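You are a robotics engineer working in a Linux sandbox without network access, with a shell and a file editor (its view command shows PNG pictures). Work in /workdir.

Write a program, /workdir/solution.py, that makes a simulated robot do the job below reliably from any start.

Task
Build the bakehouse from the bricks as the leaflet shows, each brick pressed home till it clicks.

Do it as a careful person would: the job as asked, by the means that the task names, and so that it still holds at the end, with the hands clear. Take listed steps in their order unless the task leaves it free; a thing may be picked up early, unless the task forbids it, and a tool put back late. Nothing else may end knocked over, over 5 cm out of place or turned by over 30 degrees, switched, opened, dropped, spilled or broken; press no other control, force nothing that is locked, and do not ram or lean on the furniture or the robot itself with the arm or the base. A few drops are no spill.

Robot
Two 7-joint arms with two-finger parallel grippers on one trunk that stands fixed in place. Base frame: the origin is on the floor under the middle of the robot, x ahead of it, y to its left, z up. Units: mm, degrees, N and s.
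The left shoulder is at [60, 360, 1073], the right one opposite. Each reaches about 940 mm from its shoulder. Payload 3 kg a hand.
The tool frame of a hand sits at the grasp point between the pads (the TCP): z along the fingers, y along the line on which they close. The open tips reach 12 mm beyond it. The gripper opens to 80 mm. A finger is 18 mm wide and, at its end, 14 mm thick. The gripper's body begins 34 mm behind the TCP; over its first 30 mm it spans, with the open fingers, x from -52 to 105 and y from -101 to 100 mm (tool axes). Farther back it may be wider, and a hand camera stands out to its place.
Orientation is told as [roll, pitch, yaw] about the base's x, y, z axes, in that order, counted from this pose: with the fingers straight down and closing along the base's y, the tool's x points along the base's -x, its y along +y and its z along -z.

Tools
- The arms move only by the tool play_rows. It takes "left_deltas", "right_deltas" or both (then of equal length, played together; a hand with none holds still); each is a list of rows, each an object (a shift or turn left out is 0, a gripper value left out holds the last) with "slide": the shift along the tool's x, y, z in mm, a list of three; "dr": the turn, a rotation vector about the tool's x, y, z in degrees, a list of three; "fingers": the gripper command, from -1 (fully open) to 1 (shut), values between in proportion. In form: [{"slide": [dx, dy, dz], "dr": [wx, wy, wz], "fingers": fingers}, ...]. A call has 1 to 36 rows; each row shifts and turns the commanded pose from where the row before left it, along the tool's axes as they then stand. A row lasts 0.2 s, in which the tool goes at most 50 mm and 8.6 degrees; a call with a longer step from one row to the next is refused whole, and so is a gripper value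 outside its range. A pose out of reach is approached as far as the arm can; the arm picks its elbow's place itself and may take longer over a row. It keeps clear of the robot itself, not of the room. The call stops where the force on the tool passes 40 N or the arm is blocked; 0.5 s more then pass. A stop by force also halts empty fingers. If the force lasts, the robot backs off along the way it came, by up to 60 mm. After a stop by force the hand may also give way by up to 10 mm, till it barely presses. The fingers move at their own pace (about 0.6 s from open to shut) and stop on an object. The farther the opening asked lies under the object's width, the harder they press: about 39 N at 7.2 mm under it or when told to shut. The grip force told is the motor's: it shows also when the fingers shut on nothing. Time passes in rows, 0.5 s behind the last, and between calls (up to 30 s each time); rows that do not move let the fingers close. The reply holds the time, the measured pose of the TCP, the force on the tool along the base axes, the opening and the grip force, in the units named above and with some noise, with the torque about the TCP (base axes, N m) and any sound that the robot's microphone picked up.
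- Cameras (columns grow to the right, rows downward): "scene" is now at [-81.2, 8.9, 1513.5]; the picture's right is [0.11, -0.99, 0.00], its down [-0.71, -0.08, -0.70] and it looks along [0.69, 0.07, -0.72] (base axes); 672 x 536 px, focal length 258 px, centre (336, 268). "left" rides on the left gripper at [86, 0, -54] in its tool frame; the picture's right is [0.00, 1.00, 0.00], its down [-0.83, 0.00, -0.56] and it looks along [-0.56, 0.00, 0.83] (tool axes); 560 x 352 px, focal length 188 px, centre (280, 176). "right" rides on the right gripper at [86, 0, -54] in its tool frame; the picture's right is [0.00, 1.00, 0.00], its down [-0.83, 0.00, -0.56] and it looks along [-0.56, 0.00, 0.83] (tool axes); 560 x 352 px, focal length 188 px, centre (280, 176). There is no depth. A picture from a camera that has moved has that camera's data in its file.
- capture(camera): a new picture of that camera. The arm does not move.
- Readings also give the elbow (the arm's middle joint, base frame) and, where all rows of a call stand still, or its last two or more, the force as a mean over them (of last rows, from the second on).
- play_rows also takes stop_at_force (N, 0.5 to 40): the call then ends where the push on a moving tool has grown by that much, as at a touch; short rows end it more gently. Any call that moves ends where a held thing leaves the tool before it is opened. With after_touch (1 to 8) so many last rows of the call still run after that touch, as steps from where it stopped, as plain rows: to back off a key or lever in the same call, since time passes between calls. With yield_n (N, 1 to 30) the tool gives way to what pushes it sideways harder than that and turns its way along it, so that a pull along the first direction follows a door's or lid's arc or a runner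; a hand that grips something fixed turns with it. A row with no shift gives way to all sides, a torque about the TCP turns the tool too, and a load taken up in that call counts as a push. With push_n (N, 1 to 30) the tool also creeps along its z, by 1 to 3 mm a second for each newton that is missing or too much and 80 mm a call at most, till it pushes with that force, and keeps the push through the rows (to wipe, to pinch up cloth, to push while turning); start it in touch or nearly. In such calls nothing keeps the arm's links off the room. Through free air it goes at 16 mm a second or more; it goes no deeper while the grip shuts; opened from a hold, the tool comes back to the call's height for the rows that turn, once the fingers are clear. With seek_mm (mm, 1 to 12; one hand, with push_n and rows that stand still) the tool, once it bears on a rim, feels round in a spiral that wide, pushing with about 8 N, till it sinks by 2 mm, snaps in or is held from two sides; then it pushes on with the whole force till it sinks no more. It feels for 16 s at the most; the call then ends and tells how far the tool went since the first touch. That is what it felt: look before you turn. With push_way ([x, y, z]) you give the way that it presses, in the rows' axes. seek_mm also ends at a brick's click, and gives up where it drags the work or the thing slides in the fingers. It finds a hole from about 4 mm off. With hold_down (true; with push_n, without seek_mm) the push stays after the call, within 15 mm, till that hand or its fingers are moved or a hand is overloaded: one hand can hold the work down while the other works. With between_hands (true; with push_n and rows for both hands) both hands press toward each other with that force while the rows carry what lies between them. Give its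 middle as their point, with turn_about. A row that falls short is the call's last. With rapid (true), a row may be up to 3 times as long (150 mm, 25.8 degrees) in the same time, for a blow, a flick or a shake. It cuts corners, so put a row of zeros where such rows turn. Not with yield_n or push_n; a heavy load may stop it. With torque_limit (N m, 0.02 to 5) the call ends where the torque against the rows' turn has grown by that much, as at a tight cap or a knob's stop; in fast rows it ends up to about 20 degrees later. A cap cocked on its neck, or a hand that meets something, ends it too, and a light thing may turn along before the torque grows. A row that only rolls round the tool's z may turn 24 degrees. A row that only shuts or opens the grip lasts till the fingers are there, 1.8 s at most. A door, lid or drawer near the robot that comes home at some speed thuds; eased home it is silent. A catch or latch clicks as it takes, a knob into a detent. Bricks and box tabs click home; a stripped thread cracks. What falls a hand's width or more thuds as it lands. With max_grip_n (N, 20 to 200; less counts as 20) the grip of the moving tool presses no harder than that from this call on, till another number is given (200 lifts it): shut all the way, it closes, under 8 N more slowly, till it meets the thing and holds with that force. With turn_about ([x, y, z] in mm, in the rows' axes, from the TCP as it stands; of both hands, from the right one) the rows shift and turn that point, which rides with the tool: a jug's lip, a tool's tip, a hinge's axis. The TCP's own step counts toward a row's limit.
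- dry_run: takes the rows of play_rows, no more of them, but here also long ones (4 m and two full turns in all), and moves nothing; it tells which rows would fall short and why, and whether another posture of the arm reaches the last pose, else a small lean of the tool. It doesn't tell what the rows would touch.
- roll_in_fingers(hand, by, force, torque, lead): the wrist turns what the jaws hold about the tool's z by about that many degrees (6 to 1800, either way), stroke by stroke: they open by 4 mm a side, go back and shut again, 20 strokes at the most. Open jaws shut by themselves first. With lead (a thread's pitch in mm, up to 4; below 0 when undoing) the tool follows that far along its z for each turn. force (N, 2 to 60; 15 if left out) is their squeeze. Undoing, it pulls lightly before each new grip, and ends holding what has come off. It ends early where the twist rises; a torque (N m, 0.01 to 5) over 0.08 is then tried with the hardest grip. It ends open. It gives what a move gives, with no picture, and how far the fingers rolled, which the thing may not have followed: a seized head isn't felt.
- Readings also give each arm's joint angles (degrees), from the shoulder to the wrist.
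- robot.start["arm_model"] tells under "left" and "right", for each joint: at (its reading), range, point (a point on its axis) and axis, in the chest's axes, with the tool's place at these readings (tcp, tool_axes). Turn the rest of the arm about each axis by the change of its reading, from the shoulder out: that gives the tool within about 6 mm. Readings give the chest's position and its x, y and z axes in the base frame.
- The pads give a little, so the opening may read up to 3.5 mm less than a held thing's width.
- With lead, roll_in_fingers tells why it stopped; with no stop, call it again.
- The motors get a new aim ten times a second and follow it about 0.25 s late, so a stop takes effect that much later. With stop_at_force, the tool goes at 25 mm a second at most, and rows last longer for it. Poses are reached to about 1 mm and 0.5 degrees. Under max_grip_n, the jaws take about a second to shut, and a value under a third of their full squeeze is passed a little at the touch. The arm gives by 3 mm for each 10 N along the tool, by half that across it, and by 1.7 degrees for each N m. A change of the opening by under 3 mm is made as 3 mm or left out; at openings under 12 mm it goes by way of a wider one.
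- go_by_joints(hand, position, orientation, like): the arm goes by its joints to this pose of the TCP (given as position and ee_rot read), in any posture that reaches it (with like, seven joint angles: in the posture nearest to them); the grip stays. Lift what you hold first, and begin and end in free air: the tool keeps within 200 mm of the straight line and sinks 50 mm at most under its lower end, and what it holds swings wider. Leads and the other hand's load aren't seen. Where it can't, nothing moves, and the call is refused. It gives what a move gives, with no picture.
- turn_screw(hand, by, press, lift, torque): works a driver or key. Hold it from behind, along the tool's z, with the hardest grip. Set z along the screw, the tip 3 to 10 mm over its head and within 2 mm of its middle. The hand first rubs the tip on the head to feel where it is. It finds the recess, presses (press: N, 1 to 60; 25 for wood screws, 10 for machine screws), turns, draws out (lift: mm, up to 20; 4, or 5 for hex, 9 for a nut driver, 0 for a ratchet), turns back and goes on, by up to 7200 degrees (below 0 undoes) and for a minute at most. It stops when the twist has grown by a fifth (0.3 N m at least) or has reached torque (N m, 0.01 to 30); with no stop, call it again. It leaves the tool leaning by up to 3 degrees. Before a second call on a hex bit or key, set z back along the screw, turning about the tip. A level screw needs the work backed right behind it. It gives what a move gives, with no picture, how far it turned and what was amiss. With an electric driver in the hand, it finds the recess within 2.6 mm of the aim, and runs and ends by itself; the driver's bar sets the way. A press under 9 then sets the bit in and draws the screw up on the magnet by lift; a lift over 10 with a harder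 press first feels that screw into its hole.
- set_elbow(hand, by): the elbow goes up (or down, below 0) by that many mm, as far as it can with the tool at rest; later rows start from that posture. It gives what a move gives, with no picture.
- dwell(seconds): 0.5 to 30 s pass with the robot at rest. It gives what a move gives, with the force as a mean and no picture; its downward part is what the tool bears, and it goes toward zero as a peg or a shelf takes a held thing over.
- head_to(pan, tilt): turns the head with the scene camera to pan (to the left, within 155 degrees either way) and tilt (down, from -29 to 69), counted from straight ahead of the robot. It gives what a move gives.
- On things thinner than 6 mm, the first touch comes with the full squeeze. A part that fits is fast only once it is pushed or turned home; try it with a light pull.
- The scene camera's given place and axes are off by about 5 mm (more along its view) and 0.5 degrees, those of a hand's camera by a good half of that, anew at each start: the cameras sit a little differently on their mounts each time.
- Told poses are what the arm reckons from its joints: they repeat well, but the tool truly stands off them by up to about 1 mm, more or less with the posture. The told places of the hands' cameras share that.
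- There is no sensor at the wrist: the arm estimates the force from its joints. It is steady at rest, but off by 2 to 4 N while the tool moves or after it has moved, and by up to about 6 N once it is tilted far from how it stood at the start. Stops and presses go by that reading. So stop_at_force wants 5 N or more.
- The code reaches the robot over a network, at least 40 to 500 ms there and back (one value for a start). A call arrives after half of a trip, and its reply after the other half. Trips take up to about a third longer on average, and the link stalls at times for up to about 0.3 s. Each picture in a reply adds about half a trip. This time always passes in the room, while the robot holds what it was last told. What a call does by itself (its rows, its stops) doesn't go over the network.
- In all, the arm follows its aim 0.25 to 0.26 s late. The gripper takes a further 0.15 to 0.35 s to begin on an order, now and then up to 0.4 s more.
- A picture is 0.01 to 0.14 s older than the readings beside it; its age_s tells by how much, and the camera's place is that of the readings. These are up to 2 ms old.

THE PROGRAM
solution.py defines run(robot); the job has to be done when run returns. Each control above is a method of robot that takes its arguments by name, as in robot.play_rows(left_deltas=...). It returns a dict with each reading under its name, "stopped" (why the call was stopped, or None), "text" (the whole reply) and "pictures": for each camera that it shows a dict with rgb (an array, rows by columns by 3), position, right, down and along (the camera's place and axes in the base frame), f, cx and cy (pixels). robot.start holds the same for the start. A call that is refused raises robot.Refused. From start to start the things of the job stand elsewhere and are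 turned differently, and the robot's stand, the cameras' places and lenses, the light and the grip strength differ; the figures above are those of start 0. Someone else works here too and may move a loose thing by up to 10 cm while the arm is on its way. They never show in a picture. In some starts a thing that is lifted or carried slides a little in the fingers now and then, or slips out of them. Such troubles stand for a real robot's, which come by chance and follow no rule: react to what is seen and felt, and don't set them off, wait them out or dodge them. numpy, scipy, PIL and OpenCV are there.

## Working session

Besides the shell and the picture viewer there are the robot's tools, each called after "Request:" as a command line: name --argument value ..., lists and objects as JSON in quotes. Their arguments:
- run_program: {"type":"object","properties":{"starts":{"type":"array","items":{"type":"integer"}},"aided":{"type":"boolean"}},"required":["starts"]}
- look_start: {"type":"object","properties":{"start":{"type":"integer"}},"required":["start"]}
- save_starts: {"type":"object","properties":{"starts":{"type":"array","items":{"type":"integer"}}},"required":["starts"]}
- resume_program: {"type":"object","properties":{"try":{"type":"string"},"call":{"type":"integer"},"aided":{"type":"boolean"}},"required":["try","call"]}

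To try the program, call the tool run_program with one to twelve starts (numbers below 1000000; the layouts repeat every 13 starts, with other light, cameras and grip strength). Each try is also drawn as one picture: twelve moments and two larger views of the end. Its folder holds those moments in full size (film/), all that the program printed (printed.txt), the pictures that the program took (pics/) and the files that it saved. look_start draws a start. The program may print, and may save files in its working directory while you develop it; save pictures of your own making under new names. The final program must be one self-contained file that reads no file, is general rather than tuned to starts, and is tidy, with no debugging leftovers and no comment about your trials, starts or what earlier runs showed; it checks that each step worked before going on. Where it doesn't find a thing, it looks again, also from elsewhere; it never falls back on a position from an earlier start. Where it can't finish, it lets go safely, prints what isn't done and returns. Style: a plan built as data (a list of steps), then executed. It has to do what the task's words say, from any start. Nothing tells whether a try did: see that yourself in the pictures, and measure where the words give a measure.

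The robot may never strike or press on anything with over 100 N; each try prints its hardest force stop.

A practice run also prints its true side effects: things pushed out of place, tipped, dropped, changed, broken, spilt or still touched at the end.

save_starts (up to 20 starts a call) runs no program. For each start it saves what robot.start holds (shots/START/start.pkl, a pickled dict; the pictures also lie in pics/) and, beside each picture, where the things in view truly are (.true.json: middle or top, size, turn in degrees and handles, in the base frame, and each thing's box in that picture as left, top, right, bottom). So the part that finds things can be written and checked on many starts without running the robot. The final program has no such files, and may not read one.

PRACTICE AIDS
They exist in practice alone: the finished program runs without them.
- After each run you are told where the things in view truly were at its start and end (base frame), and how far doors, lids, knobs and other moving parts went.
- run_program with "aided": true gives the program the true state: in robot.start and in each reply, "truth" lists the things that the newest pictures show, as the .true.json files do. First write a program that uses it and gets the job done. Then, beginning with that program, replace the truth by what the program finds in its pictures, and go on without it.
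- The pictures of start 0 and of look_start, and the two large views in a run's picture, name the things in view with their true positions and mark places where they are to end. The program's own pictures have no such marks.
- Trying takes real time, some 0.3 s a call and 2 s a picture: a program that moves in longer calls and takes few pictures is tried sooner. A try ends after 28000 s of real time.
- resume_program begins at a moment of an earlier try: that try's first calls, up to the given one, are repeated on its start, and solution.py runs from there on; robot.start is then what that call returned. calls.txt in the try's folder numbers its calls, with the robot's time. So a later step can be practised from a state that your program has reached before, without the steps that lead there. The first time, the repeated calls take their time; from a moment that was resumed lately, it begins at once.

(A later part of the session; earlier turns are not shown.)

View /workdir/pics/m_scene.png

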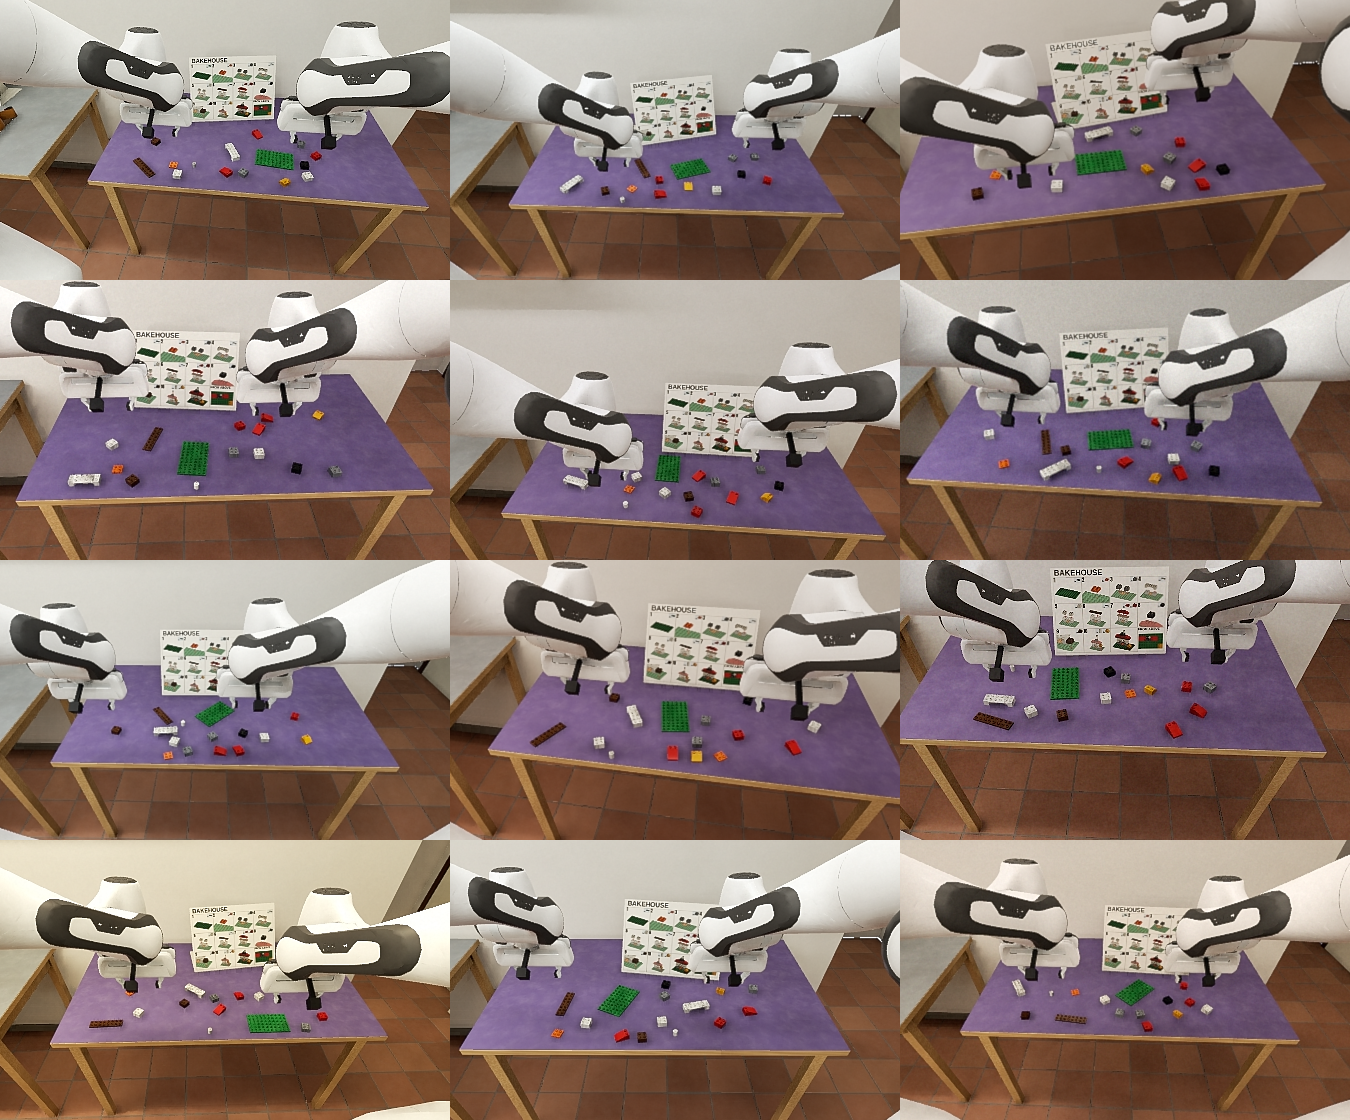

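View /workdir/pics/leaf0.png

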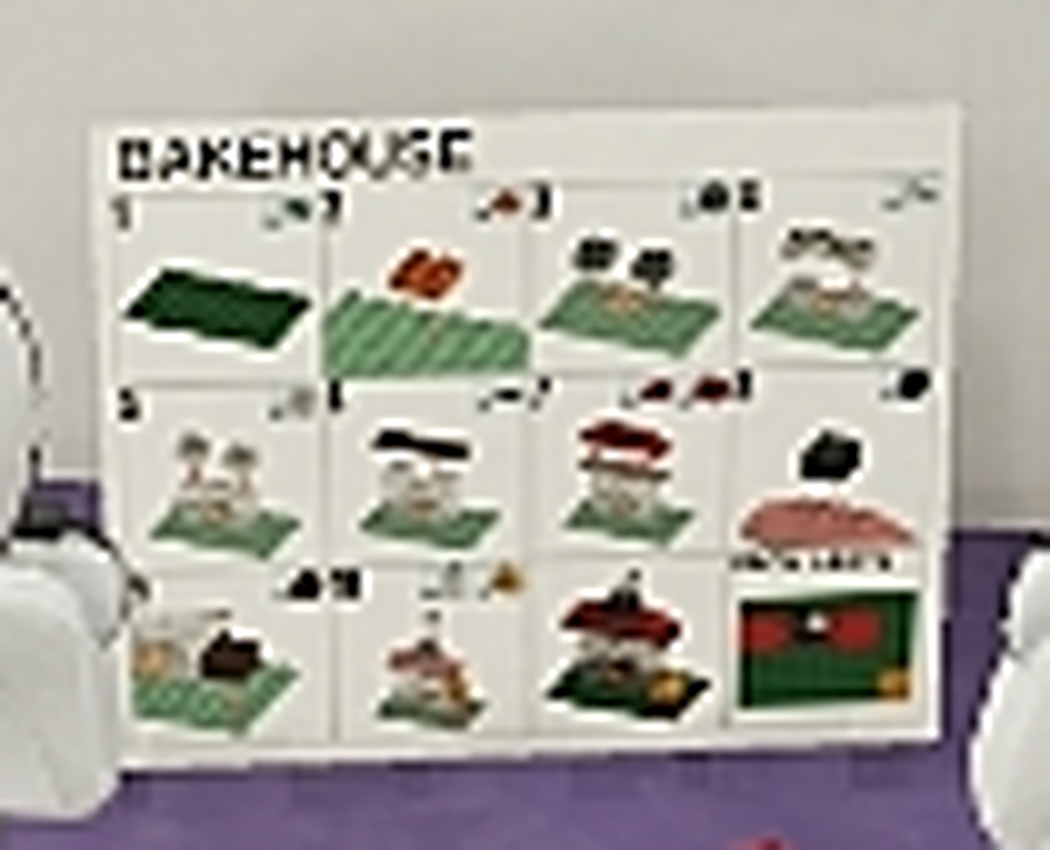

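Request:
look_start --start 8

```text
t: 0.0
left_position: [573.2, 266.4, 984.8]
left_ee_rot: [0.0, 0.0, 0.0]
left_wrist_force: [0.0, 0.0, 0.0]
left_torque: [0.0, 0.0, 0.0]
left_width: 80.0
left_finger_force: 0.0
left_joint angles: [5.3, 1.7, 5.1, 130.0, -0.2, 48.2, 10.5]
left_elbow: [150.7, 344.1, 1385.9]
right_position: [625.6, -207.1, 1005.9]
right_ee_rot: [0.0, 0.0, 0.0]
right_wrist_force: [0.0, 0.0, 0.0]
right_torque: [0.0, 0.0, 0.0]
right_width: 80.0
right_finger_force: 0.0
right_joint angles: [10.9, 10.3, 4.4, 115.3, -1.0, 54.4, 15.8]
right_elbow: [194.1, -328.0, 1368.8]
chest position: [-0.0, 0.1, 1073.1]
chest axes: [[1.0, -0.0002, 0.0], [0.0002, 1.0, 0.0], [0.0, 0.0, 1.0]]
head pan, tilt: [2.6, 47.7]
pictures: runs/002_start8/pics/000_scene.png, runs/002_start8/pics/000_right.png, runs/002_start8/pics/000_left.png
```

```bash
cd /workdir; python3 -c "
import cv2,numpy as np
pos={0:(232,90),1:(222,110),2:(210,75),3:(185,90),4:(255,140),5:(215,90),6:(200,100),7:(250,85),8:(210,50),9:(232,95),10:(225,100),11:(238,98)}
ims=[]
for s,(x,y) in pos.items():
    im=cv2.imread(f'shots/{s}/pics/000_scene.png')[100+y-50:100+y+50,130+x-62:130+x+62]
    ims.append(cv2.resize(im,None,fx=4,fy=4,interpolation=cv2.INTER_CUBIC))
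m=np.vstack([np.hstack(ims[i*3:i*3+3]) for i in range(4)])
cv2.imwrite('pics/m_leaf.png',m)
"
```

```text
(no output)
```

View /workdir/pics/m_leaf.png

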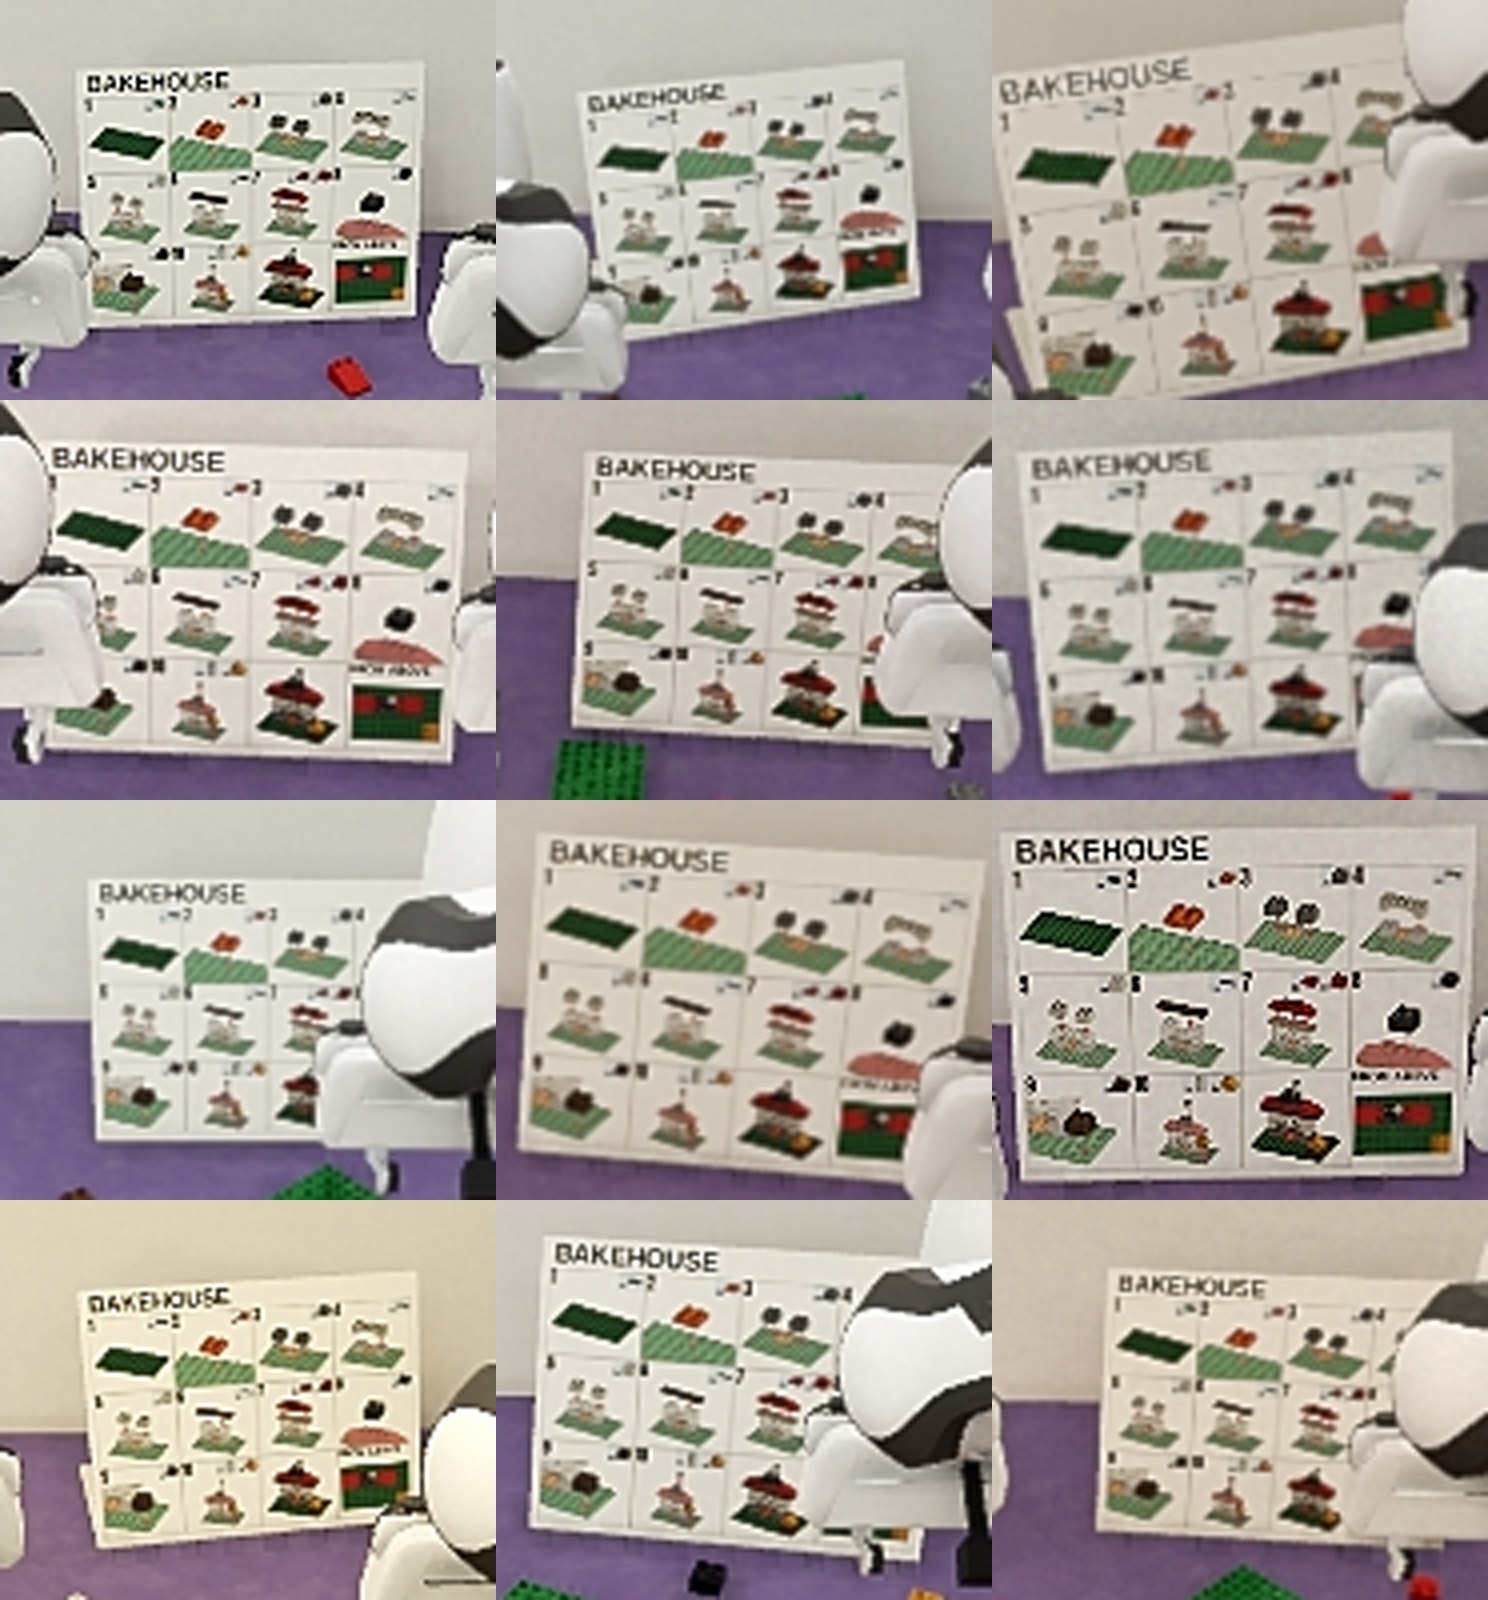

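View /workdir/runs/002_start8/pics/000_scene.png

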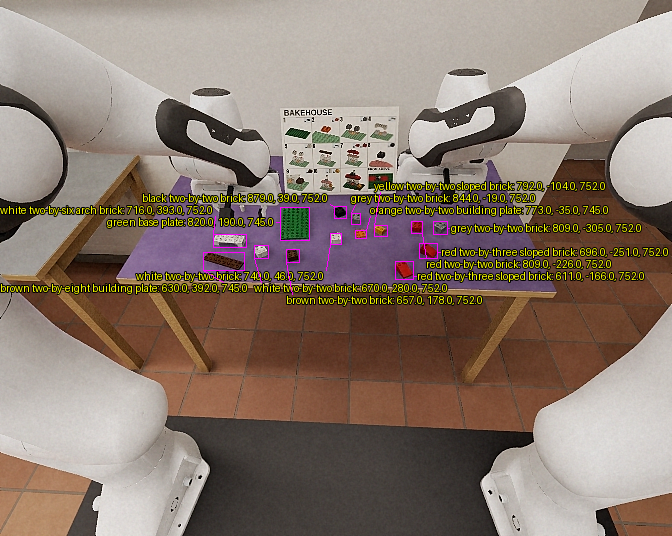

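```bash
cd /workdir; python3 -c "
import cv2,numpy as np
ims=[cv2.imread(f'shots/{s}/pics/000_{c}.png')[::-1,::-1] for s in range(6,12) for c in ('left','right')]
m=np.vstack([np.hstack(ims[i*3:i*3+3]) for i in range(4)])
cv2.imwrite('pics/m_hand.png',m)
"; ls runs runs/*
```

```text
runs:
002_start8

runs/002_start8:
pics
```

View /workdir/pics/m_hand.png

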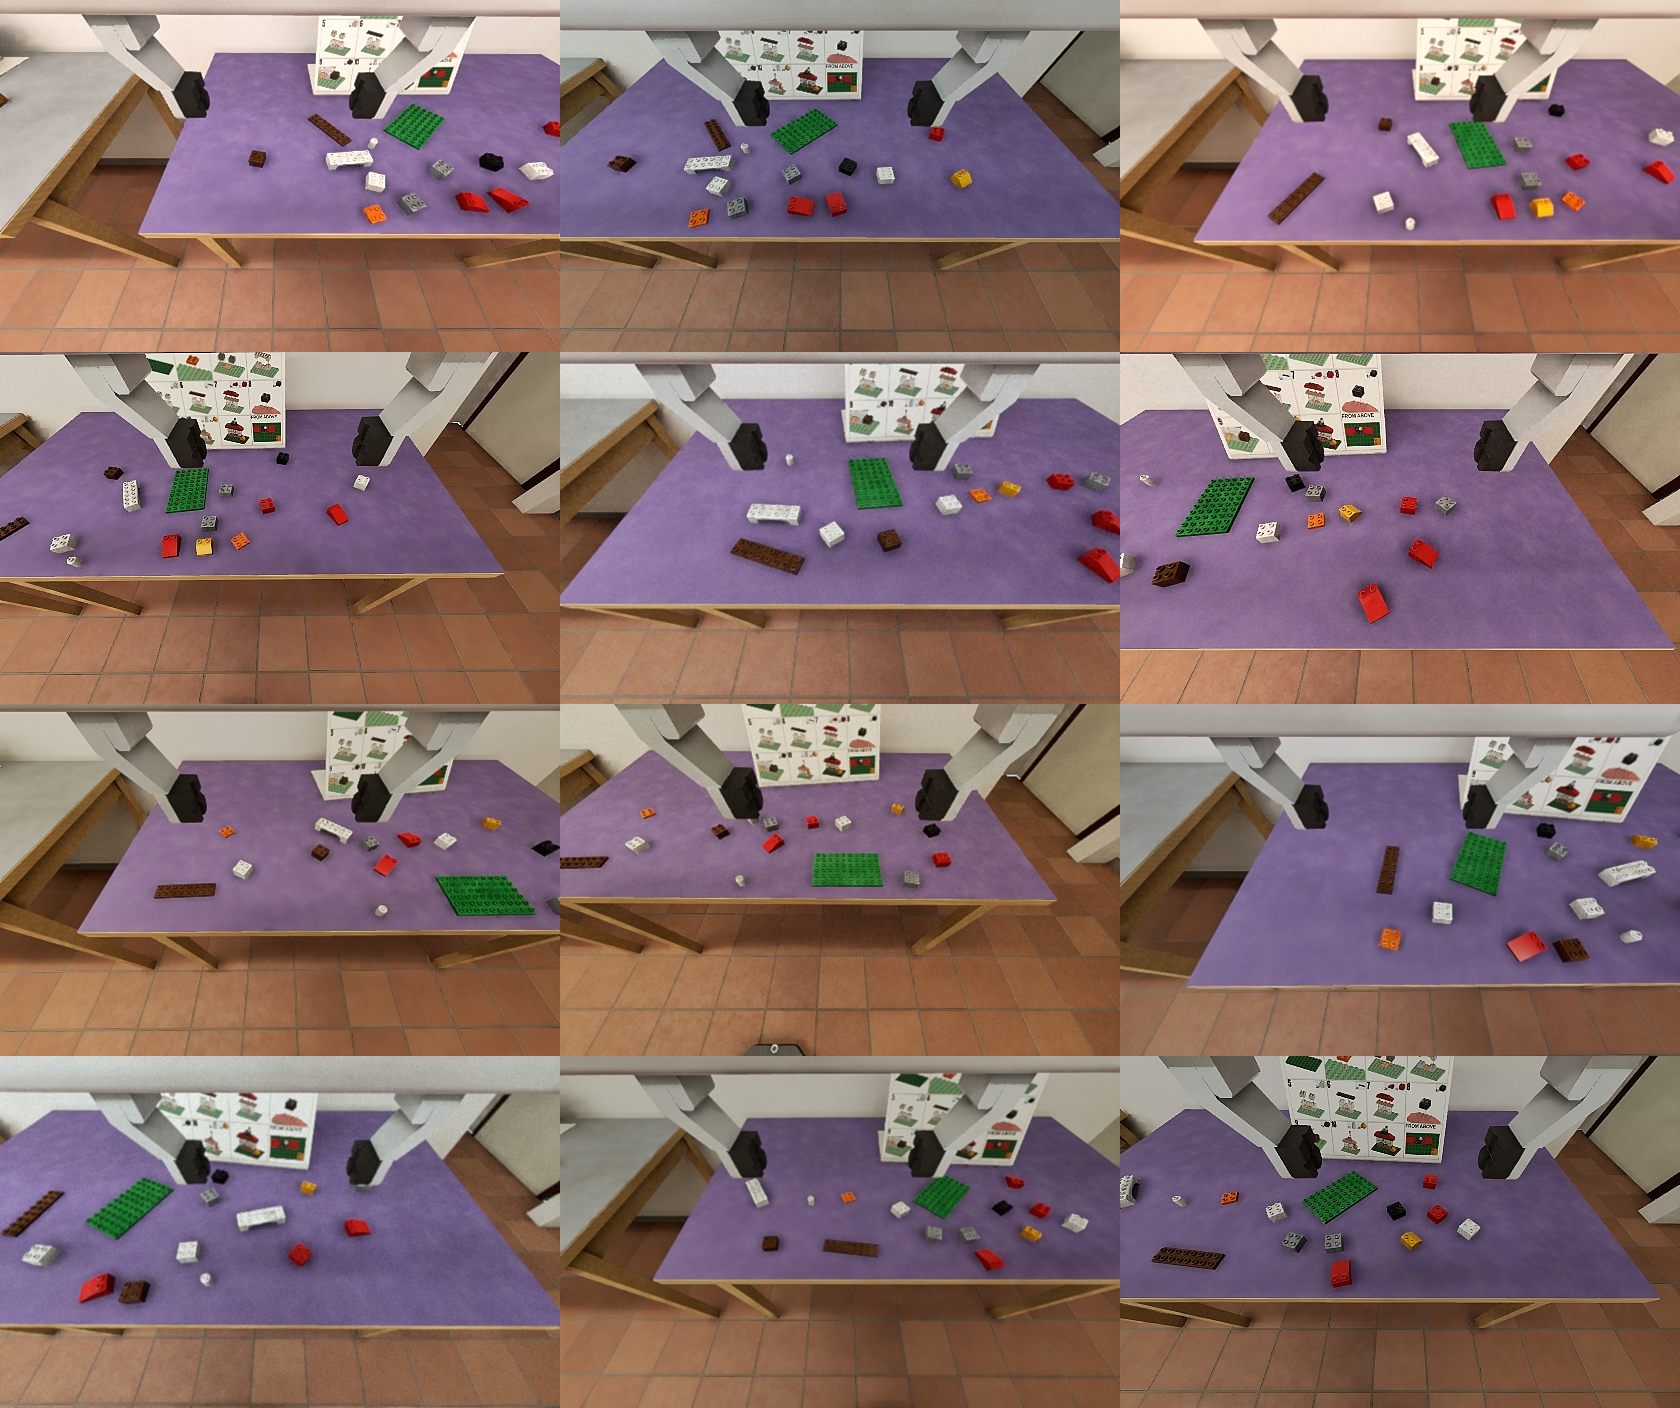

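```bash
cd /workdir; cat > geo.py <<'E'
import numpy as np, pickle
def ray(p,u,v):
    d=np.array(p['along'])+np.array(p['right'])*(u-p['cx'])/p['f']+np.array(p['down'])*(v-p['cy'])/p['f']
    return d
def onz(p,u,v,z):
    d=ray(p,u,v); o=np.array(p['position']); return o+d*(z-o[2])/d[2]
def proj(p,X):
    d=np.asarray(X,float)-np.array(p['position'])
    z=d@np.array(p['along'])
    return np.stack([p['cx']+p['f']*(d@np.array(p['right']))/z,p['cy']+p['f']*(d@np.array(p['down']))/z],-1)
E
python3 -c "
from geo import *
s=pickle.load(open('shots/8/start.pkl','rb'))
p=s['pictures']['scene']
a=onz(p,287,195,742);b=onz(p,396,193,742);print(a,b,np.linalg.norm(a-b))
for (u,v),q in (((281,107),a),((399,106),b)):
    d=ray(p,u,v);o=p['position'];t=(q[1]-o[1])/d[1];print(o+t*d)
for u,v in ((117,277),(555,293),(182,157),(497,160)): print(onz(p,u,v,740))
for c in ('left','right'):
  for k in range(13):
    s=pickle.load(open(f'shots/{k}/start.pkl','rb'));p=s['pictures'][c];print(c,np.round(p['position']-np.array(s[c+'_position']),1),p['along'],p['right'],p['f'],p['cx'],p['cy'])
"
```

```text
[982.8343688  238.01380918 742.        ] [1014.41261503 -175.91518744  742.        ] 415.13178614885686
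[1062.68166331  238.01380918 1035.49683311]
[1257.64016862 -175.91518744  966.77142794]
[552.94192284 687.63451423 740.        ]
[ 550.34711485 -596.44766012  740.        ]
[1241.46389292  734.6122786   740.        ]
[1278.26007322 -628.1550185   740.        ]
left [-86.9   0.3  53.8] [ 0.5628  0.0009 -0.8266] [3.0e-04 1.0e+00 1.2e-03] 187.9 280.0 176.0
left [-86.3  -0.4  53.5] [ 5.630e-01 -4.000e-04 -8.266e-01] [-0.0013  1.     -0.0013] 187.9 280.0 176.0
left [-85.8   0.   53.7] [ 5.629e-01  3.000e-04 -8.266e-01] [-5.e-04  1.e+00  1.e-04] 187.9 280.0 176.0
left [-86.9  -0.6  53.5] [ 0.563   0.0009 -0.8265] [-6.e-04  1.e+00  7.e-04] 187.9 280.0 176.0
left [-86.7  -0.3  53.5] [ 5.618e-01 -3.000e-04 -8.272e-01] [ 4.e-04  1.e+00 -1.e-04] 187.9 280.0 176.0
left [-86.7   0.2  53.8] [ 0.563  -0.0009 -0.8265] [0.0043 1.     0.0019] 187.9 280.0 176.0
left [-85.9  -0.5  54. ] [ 5.604e-01 -6.000e-04 -8.283e-01] [-2.e-04  1.e+00 -9.e-04] 187.9 280.0 176.0
left [-86.1   0.6  53.7] [ 0.563  -0.0012 -0.8265] [2.4e-03 1.0e+00 2.0e-04] 187.9 280.0 176.0
left [-86.4  -0.4  53.8] [ 5.628e-01  7.000e-04 -8.266e-01] [7.0e-04 1.0e+00 1.3e-03] 187.9 280.0 176.0
left [-86.4   0.4  53.8] [ 5.611e-01  2.000e-04 -8.277e-01] [4.e-04 1.e+00 5.e-04] 187.9 280.0 176.0
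left [-86.4  -0.6  53.6] [ 5.623e-01 -4.000e-04 -8.270e-01] [1.4e-03 1.0e+00 4.0e-04] 187.9 280.0 176.0
left [-86.5  -0.1  54. ] [ 5.617e-01  3.000e-04 -8.273e-01] [-4.e-04  1.e+00  0.e+00] 187.9 280.0 176.0
left [-86.2   0.5  53.6] [ 0.5608 -0.     -0.8279] [-5.e-04  1.e+00 -3.e-04] 187.9 280.0 176.0
right [-86.6   0.3  54.5] [ 0.562   0.0011 -0.8271] [1.0e-04 1.0e+00 1.3e-03] 187.9 280.0 176.0
right [-86.   -0.5  54.4] [ 5.640e-01  1.000e-04 -8.257e-01] [-1.3e-03  1.0e+00 -7.0e-04] 187.9 280.0 176.0
right [-85.9   0.1  54.4] [ 5.622e-01  8.000e-04 -8.270e-01] [-3.e-04  1.e+00  7.e-04] 187.9 280.0 176.0
right [-86.7  -0.2  54.5] [ 5.628e-01  7.000e-04 -8.266e-01] [-1.e-03  1.e+00  2.e-04] 187.9 280.0 176.0
right [-86.6  -0.2  54.1] [ 5.618e-01  8.000e-04 -8.273e-01] [-4.e-04  1.e+00  7.e-04] 187.9 280.0 176.0
right [-86.7   0.1  54.3] [ 5.644e-01  2.000e-04 -8.255e-01] [-1.e-03  1.e+00 -5.e-04] 187.9 280.0 176.0
right [-85.9  -0.1  54.3] [ 0.5618 -0.0016 -0.8272] [ 0.0016  1.     -0.001 ] 187.9 280.0 176.0
right [-86.4   0.2  54.3] [ 0.5626  0.     -0.8267] [3.e-04 1.e+00 2.e-04] 187.9 280.0 176.0
right [-86.5  -0.5  54.5] [ 0.5626  0.0009 -0.8267] [3.0e-04 1.0e+00 1.2e-03] 187.9 280.0 176.0
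right [-86.1   0.6  54.2] [ 0.5629  0.     -0.8265] [0.0039 1.     0.0028] 187.9 280.0 176.0
right [-86.3  -0.3  54.2] [ 5.626e-01 -4.000e-04 -8.267e-01] [1.2e-03 1.0e+00 4.0e-04] 187.9 280.0 176.0
right [-86.1   0.   54.2] [ 5.607e-01 -6.000e-04 -8.280e-01] [ 9.e-04  1.e+00 -2.e-04] 187.9 280.0 176.0
right [-86.1   0.2  54.5] [ 5.613e-01  7.000e-04 -8.276e-01] [5.0e-04 1.0e+00 1.1e-03] 187.9 280.0 176.0
```

```bash
cd /workdir; cat > lib0.py <<'E'
import numpy as np, pickle, time
from scipy.spatial.transform import Rotation as Rot
R0=np.diag([-1.,1,-1])
def rot_of(rpy): return Rot.from_euler('xyz',rpy,degrees=True).as_matrix()@R0
class Bot:
    def __init__(s,robot):
        s.r=robot; s.last=robot.start; s.n=0
    def pose(s,h): return np.array(s.last[h+'_position'],float), rot_of(s.last[h+'_ee_rot'])
    def rows(s,h,p,R,fingers=None,step=45,astep=8):
        p0,Ra=s.pose(h)
        rv=Rot.from_matrix(Ra.T@R).as_rotvec(degrees=True)
        n=int(max(1,np.ceil(np.linalg.norm(p-p0)/step),np.ceil(np.linalg.norm(rv)/astep)))
        rows=[];Rc=Ra
        for i in range(n):
            row={'slide':(Rc.T@(p-p0)/n).tolist(),'dr':(rv/n).tolist()}
            if fingers is not None: row['fingers']=fingers
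            rows.append(row); Rc=Rc@Rot.from_rotvec(rv/n,degrees=True).as_matrix()
        return rows
    def play(s,h,rows,**k):
        s.last=s.r.play_rows(**{h+'_deltas':rows},**k); return s.last
    def move(s,h,p,R,fingers=None,step=45,**k):
        rows=s.rows(h,np.array(p,float),R,fingers,step)
        for i in range(0,len(rows),36): s.play(h,rows[i:i+36],**k)
        return s.last
    def snap(s,c,name=None):
        r=s.r.capture(camera=c); s.last=r
        if name: pickle.dump(r,open(name+'.pkl','wb'))
        return r['pictures'][c]
E
cat lib0.py > solution.py; cat >> solution.py <<'E'
def run(robot):
    b=Bot(robot)
    r=b.move('left',[500,480,1050],rot_of([0,0,0]))
    print(r['text']); print(r.keys(), r['pictures'].keys())
    R=rot_of([0,-38,0])
    cam=np.array([86,0,-54.])
    along=R@np.array([-.5628,0,.8266])
    a=np.array([983,238,742.]);c=np.array([1014,-176,742.])
    up=np.array([.3,0.02,.954])
    b.move('right',[750,-100,1000],R)
    b.snap('scene','scene1')
    b.snap('right','far')
    k=0
    for row,hh in enumerate((225,140,60)):
        for col in ([0,1,2,3] if row%2==0 else [3,2,1,0]):
            t=a+(c-a)*(col+.5)/4+up*hh
            if row==2: R=rot_of([0,-25,0]); along=R@np.array([-.5628,0,.8266])
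            p=t-along*150-R@cam
            r=b.move('right',p,R)
            print(p,r['right_position'],r['right_ee_rot'],r['stopped'],r['t'])
            b.snap('right',f'leaf_{row}_{col}')
    print(b.last['text'])
    b.move('right',[700,-100,1000],rot_of([0,0,0]))
E
```

```text
(no output)
```

Request:
run_program --starts '[8]' --aided true

```text
start 8: the program crashed; ended at 5 s after 4 calls; force stops 0; side effects: none; picture: runs/003_start8/film.png
truly, at the start (base frame, mm): green base plate middle [820.0, 190.0, 745.0], turned -174.0 degrees; orange two-by-two building plate middle [773.0, -35.0, 745.0], turned -166.0 degrees; grey two-by-two brick middle [844.0, -19.0, 752.0], turned -93.0 degrees; grey two-by-two brick middle [809.0, -305.0, 752.0], turned 44.0 degrees; white two-by-six arch brick middle [716.0, 393.0, 752.0], turned 86.0 degrees; white two-by-two brick middle [740.0, 46.0, 752.0], turned 101.0 degrees; white two-by-two brick middle [670.0, 280.0, 752.0], turned -146.0 degrees; brown two-by-eight building plate middle [630.0, 392.0, 745.0], turned -108.0 degrees; red two-by-two brick middle [809.0, -226.0, 752.0], turned 79.0 degrees; red two-by-three sloped brick middle [696.0, -251.0, 752.0], turned -122.0 degrees; red two-by-three sloped brick middle [611.0, -166.0, 752.0], turned -151.0 degrees; black two-by-two brick middle [879.0, 39.0, 752.0], turned -58.0 degrees; brown two-by-two brick middle [657.0, 178.0, 752.0], turned -162.0 degrees; yellow two-by-two sloped brick middle [792.0, -104.0, 752.0], turned -39.0 degrees; white round brick middle [887.0, 390.0, 752.0], turned -136.0 degrees
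truly, at the end (base frame, mm): green base plate middle [820.0, 190.0, 745.0], turned -174.0 degrees; orange two-by-two building plate middle [773.0, -35.0, 745.0], turned -166.0 degrees; grey two-by-two brick middle [844.0, -19.0, 752.0], turned -93.0 degrees; grey two-by-two brick middle [809.0, -305.0, 752.0], turned 44.0 degrees; white two-by-six arch brick middle [716.0, 393.0, 752.0], turned 86.0 degrees; white two-by-two brick middle [740.0, 46.0, 752.0], turned 101.0 degrees; white two-by-two brick middle [670.0, 280.0, 752.0], turned -146.0 degrees; brown two-by-eight building plate middle [630.0, 392.0, 745.0], turned -108.0 degrees; red two-by-two brick middle [809.0, -226.0, 752.0], turned 79.0 degrees; red two-by-three sloped brick middle [696.0, -251.0, 752.0], turned -122.0 degrees; red two-by-three sloped brick middle [611.0, -166.0, 752.0], turned -151.0 degrees; black two-by-two brick middle [879.0, 39.0, 752.0], turned -58.0 degrees; brown two-by-two brick middle [657.0, 178.0, 752.0], turned -162.0 degrees; yellow two-by-two sloped brick middle [792.0, -104.0, 752.0], turned -39.0 degrees; white round brick middle [887.0, 390.0, 752.0], turned -136.0 degrees; brick leaflet middle [1089.0, 46.0, 873.0], turned -86.0 degrees
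t: 1.9
left_position: [499.7, 480.5, 1050.4]
left_ee_rot: [-0.1, -0.1, -0.1]
left_wrist_force: [-0.5, -0.5, -2.5]
left_torque: [0.24, 0.04, 0.2]
left_width: 80.0
left_finger_force: 0.1
left_joint angles: [-6.3, -14.5, -8.8, 137.7, -2.4, 56.6, -13.6]
left_elbow: [58.0, 372.1, 1399.0]
right_position: [625.7, -206.9, 1005.8]
right_ee_rot: [0.0, 0.0, 0.0]
right_wrist_force: [0.4, 0.9, 0.4]
right_torque: [-0.13, 0.02, -0.05]
right_width: 80.0
right_finger_force: 0.0
right_joint angles: [10.9, 10.2, 4.4, 115.3, -1.0, 54.4, 15.8]
right_elbow: [193.2, -327.9, 1369.1]
left joints allow a turn about the tool's z of: [200.0, -140.0]
chest position: [0.1, -0.1, 1073.1]
chest axes: [[1.0, 0.0001, -0.0002], [-0.0001, 1.0, 0.0002], [0.0002, -0.0002, 1.0]]
head pan, tilt: [2.6, 47.7]
dict_keys(['stopped', 'text', 't', 'left_position', 'left_ee_rot', 'left_wrist_force', 'left_torque', 'left_width', 'left_finger_force', 'left_joint angles', 'left_elbow', 'right_position', 'right_ee_rot', 'right_wrist_force', 'right_torque', 'right_width', 'right_finger_force', 'right_joint angles', 'right_elbow', "left joints allow a turn about the tool's z of", 'chest position', 'chest axes', 'head pan, tilt', 'truth', 'pictures']) dict_keys([])
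Traceback (most recent call last):
  File "solution.py", line 47, in run
    r=b.move('right',p,R)
  File "solution.py", line 22, in move
    rows=s.rows(h,np.array(p,float),R,fingers,step)
  File "solution.py", line 10, in rows
    p0,Ra=s.pose(h)
          ~~~~~~^^^
  File "solution.py", line 8, in pose
    def pose(s,h): return np.array(s.last[h+'_position'],float), rot_of(s.last[h+'_ee_rot'])
                                   ~~~~~~^^^^^^^^^^^^^^^
KeyError: 'right_position'
```

```bash
cd /workdir; python3 -c "
import pickle
r=pickle.load(open('runs/003_start8/far.pkl','rb'))
print({k:v for k,v in r.items() if k not in('pictures','truth')}); print(r['truth'] if 'truth' in r else None)
print({k:v for k,v in r['pictures']['right'].items() if k!='rgb'})
"; cat runs/003_start8/calls.txt; ls -R runs/003_start8
sed -i 's/r=s.r.capture(camera=c); s.last=r/r=s.r.capture(camera=c)/' lib0.py solution.py
```

```text
{'stopped': None, 'text': 'taken', 'taken': ''}
[{'name': 'green base plate', 'centre': [820.0, 190.0, 745.0], 'size': [160.0, 96.0, 11.0], 'yaw': -174.0, 'tilt': 0, 'foot_top_z': [740.0, 751.0]}, {'name': 'orange two-by-two building plate', 'centre': [773.0, -35.0, 745.0], 'size': [32.0, 32.0, 11.0], 'yaw': -166.0, 'tilt': 0, 'foot_top_z': [740.0, 751.0]}, {'name': 'grey two-by-two brick', 'centre': [844.0, -19.0, 752.0], 'size': [32.0, 32.0, 23.0], 'yaw': -93.0, 'tilt': 0, 'foot_top_z': [740.0, 763.0]}, {'name': 'grey two-by-two brick', 'centre': [809.0, -305.0, 752.0], 'size': [32.0, 32.0, 23.0], 'yaw': 44.0, 'tilt': 0, 'foot_top_z': [740.0, 763.0]}, {'name': 'white two-by-six arch brick', 'centre': [716.0, 393.0, 752.0], 'size': [96.0, 32.0, 23.0], 'yaw': 86.0, 'tilt': 0, 'foot_top_z': [740.0, 763.0]}, {'name': 'white two-by-two brick', 'centre': [740.0, 46.0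, 752.0], 'size': [32.0, 32.0, 23.0], 'yaw': 101.0, 'tilt': 0, 'foot_top_z': [740.0, 763.0]}, {'name': 'white two-by-two brick', 'centre': [670.0, 280.0, 752.0], 'size': [32.0, 32.0, 23.0], 'yaw': -146.0, 'tilt': 0, 'foot_top_z': [740.0, 763.0]}, {'name': 'brown two-by-eight building plate', 'centre': [630.0, 392.0, 745.0], 'size': [128.0, 32.0, 11.0], 'yaw': -108.0, 'tilt': 0, 'foot_top_z': [740.0, 751.0]}, {'name': 'red two-by-two brick', 'centre': [809.0, -226.0, 752.0], 'size': [32.0, 32.0, 23.0], 'yaw': 79.0, 'tilt': 0, 'foot_top_z': [740.0, 763.0]}, {'name': 'red two-by-three sloped brick', 'centre': [696.0, -251.0, 752.0], 'size': [48.0, 32.0, 23.0], 'yaw': -122.0, 'tilt': 0, 'foot_top_z': [740.0, 763.0]}, {'name': 'red two-by-three sloped brick', 'centre': [611.0, -166.0, 752.0], 'size': [48.0, 32.0, 23.0], 'yaw': -151.0, 'tilt': 0, 'foot_top_z': [740.0, 763.0]}, {'name': 'black two-by-two brick', 'centre': [879.0, 39.0, 752.0], 'size': [32.0, 32.0, 23.0], 'yaw': -58.0, 'tilt': 0, 'foot_top_z': [740.0, 763.0]}, {'name': 'brown two-by-two brick', 'centre': [657.0, 178.0, 752.0], 'size': [32.0, 32.0, 23.0], 'yaw': -162.0, 'tilt': 0, 'foot_top_z': [740.0, 763.0]}, {'name': 'yellow two-by-two sloped brick', 'centre': [792.0, -104.0, 752.0], 'size': [32.0, 32.0, 23.0], 'yaw': -39.0, 'tilt': 0, 'foot_top_z': [740.0, 763.0]}, {'name': 'white round brick', 'centre': [887.0, 390.0, 752.0], 'size': [16.0, 16.0, 23.0], 'yaw': -136.0, 'tilt': 0, 'foot_top_z': [740.0, 763.0]}, {'name': 'brick leaflet', 'centre': [1089.0, 46.0, 873.0], 'size': [420.0, 193.0, 265.0], 'yaw': -86.0, 'tilt': 0, 'foot_top_z': [740.0, 1005.0]}]
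{'position': array([ 648.4, -100.5,  990.7]), 'right': array([-2.1e-03,  1.0e+00,  1.0e-04]), 'down': array([3.056e-01, 5.000e-04, 9.522e-01]), 'along': array([ 0.9522,  0.002 , -0.3056]), 'f': 187.9, 'cx': 280.0, 'cy': 176.0, 'age_s': 0.04}
1 1.9 s play_rows
2 3.7 s play_rows
3 4.1 s capture
4 4.6 s capture
runs/003_start8:
calls.txt
far.pkl
film
film.png
pics
printed.txt
scene1.pkl
solution.py

runs/003_start8/film:
00_0s.png
01_0s.png
02_0s.png
03_4s.png
04_4s.png
05_4s.png
06_4s.png
07_4s.png
08_4s.png
09_5s.png
10_5s.png
11_5s.png

runs/003_start8/pics:
000_left.json
000_left.png
000_right.json
000_right.png
000_scene.json
000_scene.png
003_scene.json
003_scene.png
004_right.json
004_right.png
```

Request:
run_program --starts '[8]' --aided true

```text
start 8: the program ran to its end; ended at 28 s after 29 calls; force stops 0; side effects: none; picture: runs/004_start8/film.png
truly, at the start (base frame, mm): green base plate middle [820.0, 190.0, 745.0], turned -174.0 degrees; orange two-by-two building plate middle [773.0, -35.0, 745.0], turned -166.0 degrees; grey two-by-two brick middle [844.0, -19.0, 752.0], turned -93.0 degrees; grey two-by-two brick middle [809.0, -305.0, 752.0], turned 44.0 degrees; white two-by-six arch brick middle [716.0, 393.0, 752.0], turned 86.0 degrees; white two-by-two brick middle [740.0, 46.0, 752.0], turned 101.0 degrees; white two-by-two brick middle [670.0, 280.0, 752.0], turned -146.0 degrees; brown two-by-eight building plate middle [630.0, 392.0, 745.0], turned -108.0 degrees; red two-by-two brick middle [809.0, -226.0, 752.0], turned 79.0 degrees; red two-by-three sloped brick middle [696.0, -251.0, 752.0], turned -122.0 degrees; red two-by-three sloped brick middle [611.0, -166.0, 752.0], turned -151.0 degrees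; black two-by-two brick middle [879.0, 39.0, 752.0], turned -58.0 degrees; brown two-by-two brick middle [657.0, 178.0, 752.0], turned -162.0 degrees; yellow two-by-two sloped brick middle [792.0, -104.0, 752.0], turned -39.0 degrees; white round brick middle [887.0, 390.0, 752.0], turned -136.0 degrees
truly, at the end (base frame, mm): green base plate middle [820.0, 190.0, 745.0], turned -174.0 degrees; orange two-by-two building plate middle [773.0, -35.0, 745.0], turned -166.0 degrees; grey two-by-two brick middle [844.0, -19.0, 752.0], turned -93.0 degrees; grey two-by-two brick middle [809.0, -305.0, 752.0], turned 44.0 degrees; white two-by-six arch brick middle [716.0, 393.0, 752.0], turned 86.0 degrees; white two-by-two brick middle [740.0, 46.0, 752.0], turned 101.0 degrees; white two-by-two brick middle [670.0, 280.0, 752.0], turned -146.0 degrees; brown two-by-eight building plate middle [630.0, 392.0, 745.0], turned -108.0 degrees; red two-by-two brick middle [809.0, -226.0, 752.0], turned 79.0 degrees; red two-by-three sloped brick middle [696.0, -251.0, 752.0], turned -122.0 degrees; red two-by-three sloped brick middle [611.0, -166.0, 752.0], turned -151.0 degrees; black two-by-two brick middle [879.0, 39.0, 752.0], turned -58.0 degrees; brown two-by-two brick middle [657.0, 178.0, 752.0], turned -162.0 degrees; yellow two-by-two sloped brick middle [792.0, -104.0, 752.0], turned -39.0 degrees; white round brick middle [887.0, 390.0, 752.0], turned -136.0 degrees; brick leaflet middle [1089.0, 46.0, 873.0], turned -86.0 degrees
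002, 1.0]]
head pan, tilt: [2.6, 47.7]
dict_keys(['stopped', 'text', 't', 'left_position', 'left_ee_rot', 'left_wrist_force', 'left_torque', 'left_width', 'left_finger_force', 'left_joint angles', 'left_elbow', 'right_position', 'right_ee_rot', 'right_wrist_force', 'right_torque', 'right_width', 'right_finger_force', 'right_joint angles', 'right_elbow', "left joints allow a turn about the tool's z of", 'chest position', 'chest axes', 'head pan, tilt', 'truth', 'pictures']) dict_keys([])
[1012.52991033  190.75       1012.77561778] [873.1, 37.0, 1006.0] [0.1, -38.1, 0.1] None 7.2
[1020.27991033   87.25       1012.77561778] [873.2, 36.8, 1006.3] [0.1, -38.2, 0.1] None 8.8
[1028.02991033  -16.25       1012.77561778] [873.2, 35.8, 1006.3] [0.0, -38.1, 0.1] None 10.3
[1035.77991033 -119.75       1012.77561778] [874.5, 32.1, 1006.2] [0.1, -38.2, 0.1] None 12.0
[1010.27991033 -121.45        931.68561778] [880.3, 23.7, 1002.0] [0.0, -38.2, 0.1] None 13.7
[1002.52991033  -17.95        931.68561778] [881.3, 22.4, 1002.4] [0.1, -38.2, 0.1] None 15.3
[994.77991033  85.55       931.68561778] [881.4, 22.3, 1000.8] [0.1, -38.2, 0.1] None 17.0
[987.02991033 189.05       931.68561778] [880.9, 22.8, 1000.4] [0.0, -38.2, 0.1] None 18.6
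[976.72791416 187.45       863.34021887] [880.4, 24.0, 998.9] [0.1, -38.2, 0.1] None 20.2
[984.47791416  83.95       863.34021887] [880.9, 23.9, 998.5] [0.6, -38.1, -0.3] None 21.8
[992.22791416 -19.55       863.34021887] [881.3, 22.6, 997.4] [0.7, -38.1, -0.4] None 23.4
[ 999.97791416 -123.05        863.34021887] [883.8, 16.6, 991.9] [0.6, -37.5, -0.3] None 24.9
t: 24.9
left_position: [499.8, 480.1, 1050.4]
left_ee_rot: [0.0, 0.0, 0.0]
left_wrist_force: [1.2, -0.3, -2.1]
left_torque: [0.07, 0.17, 0.09]
left_width: 80.0
left_finger_force: 0.0
left_joint angles: [-6.3, -14.5, -8.6, 137.7, -2.6, 56.7, -13.3]
left_elbow: [58.0, 372.0, 1398.9]
right_position: [883.8, 16.6, 991.9]
right_ee_rot: [0.6, -37.5, -0.3]
right_wrist_force: [0.6, 1.8, 2.0]
right_torque: [0.16, 0.01, -0.27]
right_width: 80.0
right_finger_force: 0.1
right_joint angles: [32.0, 72.9, -18.7, 27.2, -0.6, 47.5, 32.0]
right_elbow: [350.1, -210.0, 1091.1]
right hand out of reach, approached as far as the arm can: row 1 (row 1: the arm is stretched; short by 29.0 mm and 2.0 degrees)
right joints allow a turn about the tool's z of: [90.0, -240.0]
chest position: [0.1, 0.0, 1073.1]
chest axes: [[1.0, 0.0, -0.0001], [0.0, 1.0, 0.0001], [0.0001, -0.0001, 1.0]]
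head pan, tilt: [2.6, 47.7]
```

```bash
cd /workdir; python3 -c "
import pickle,cv2
r=pickle.load(open('runs/004_start8/leaf_0_0.pkl','rb'))
im=r['pictures']['right']['rgb'][::-1,::-1,::-1]
cv2.imwrite('pics/a.png',cv2.resize(im,None,fx=3,fy=3,interpolation=cv2.INTER_CUBIC))
"
```

```text
(no output)
```

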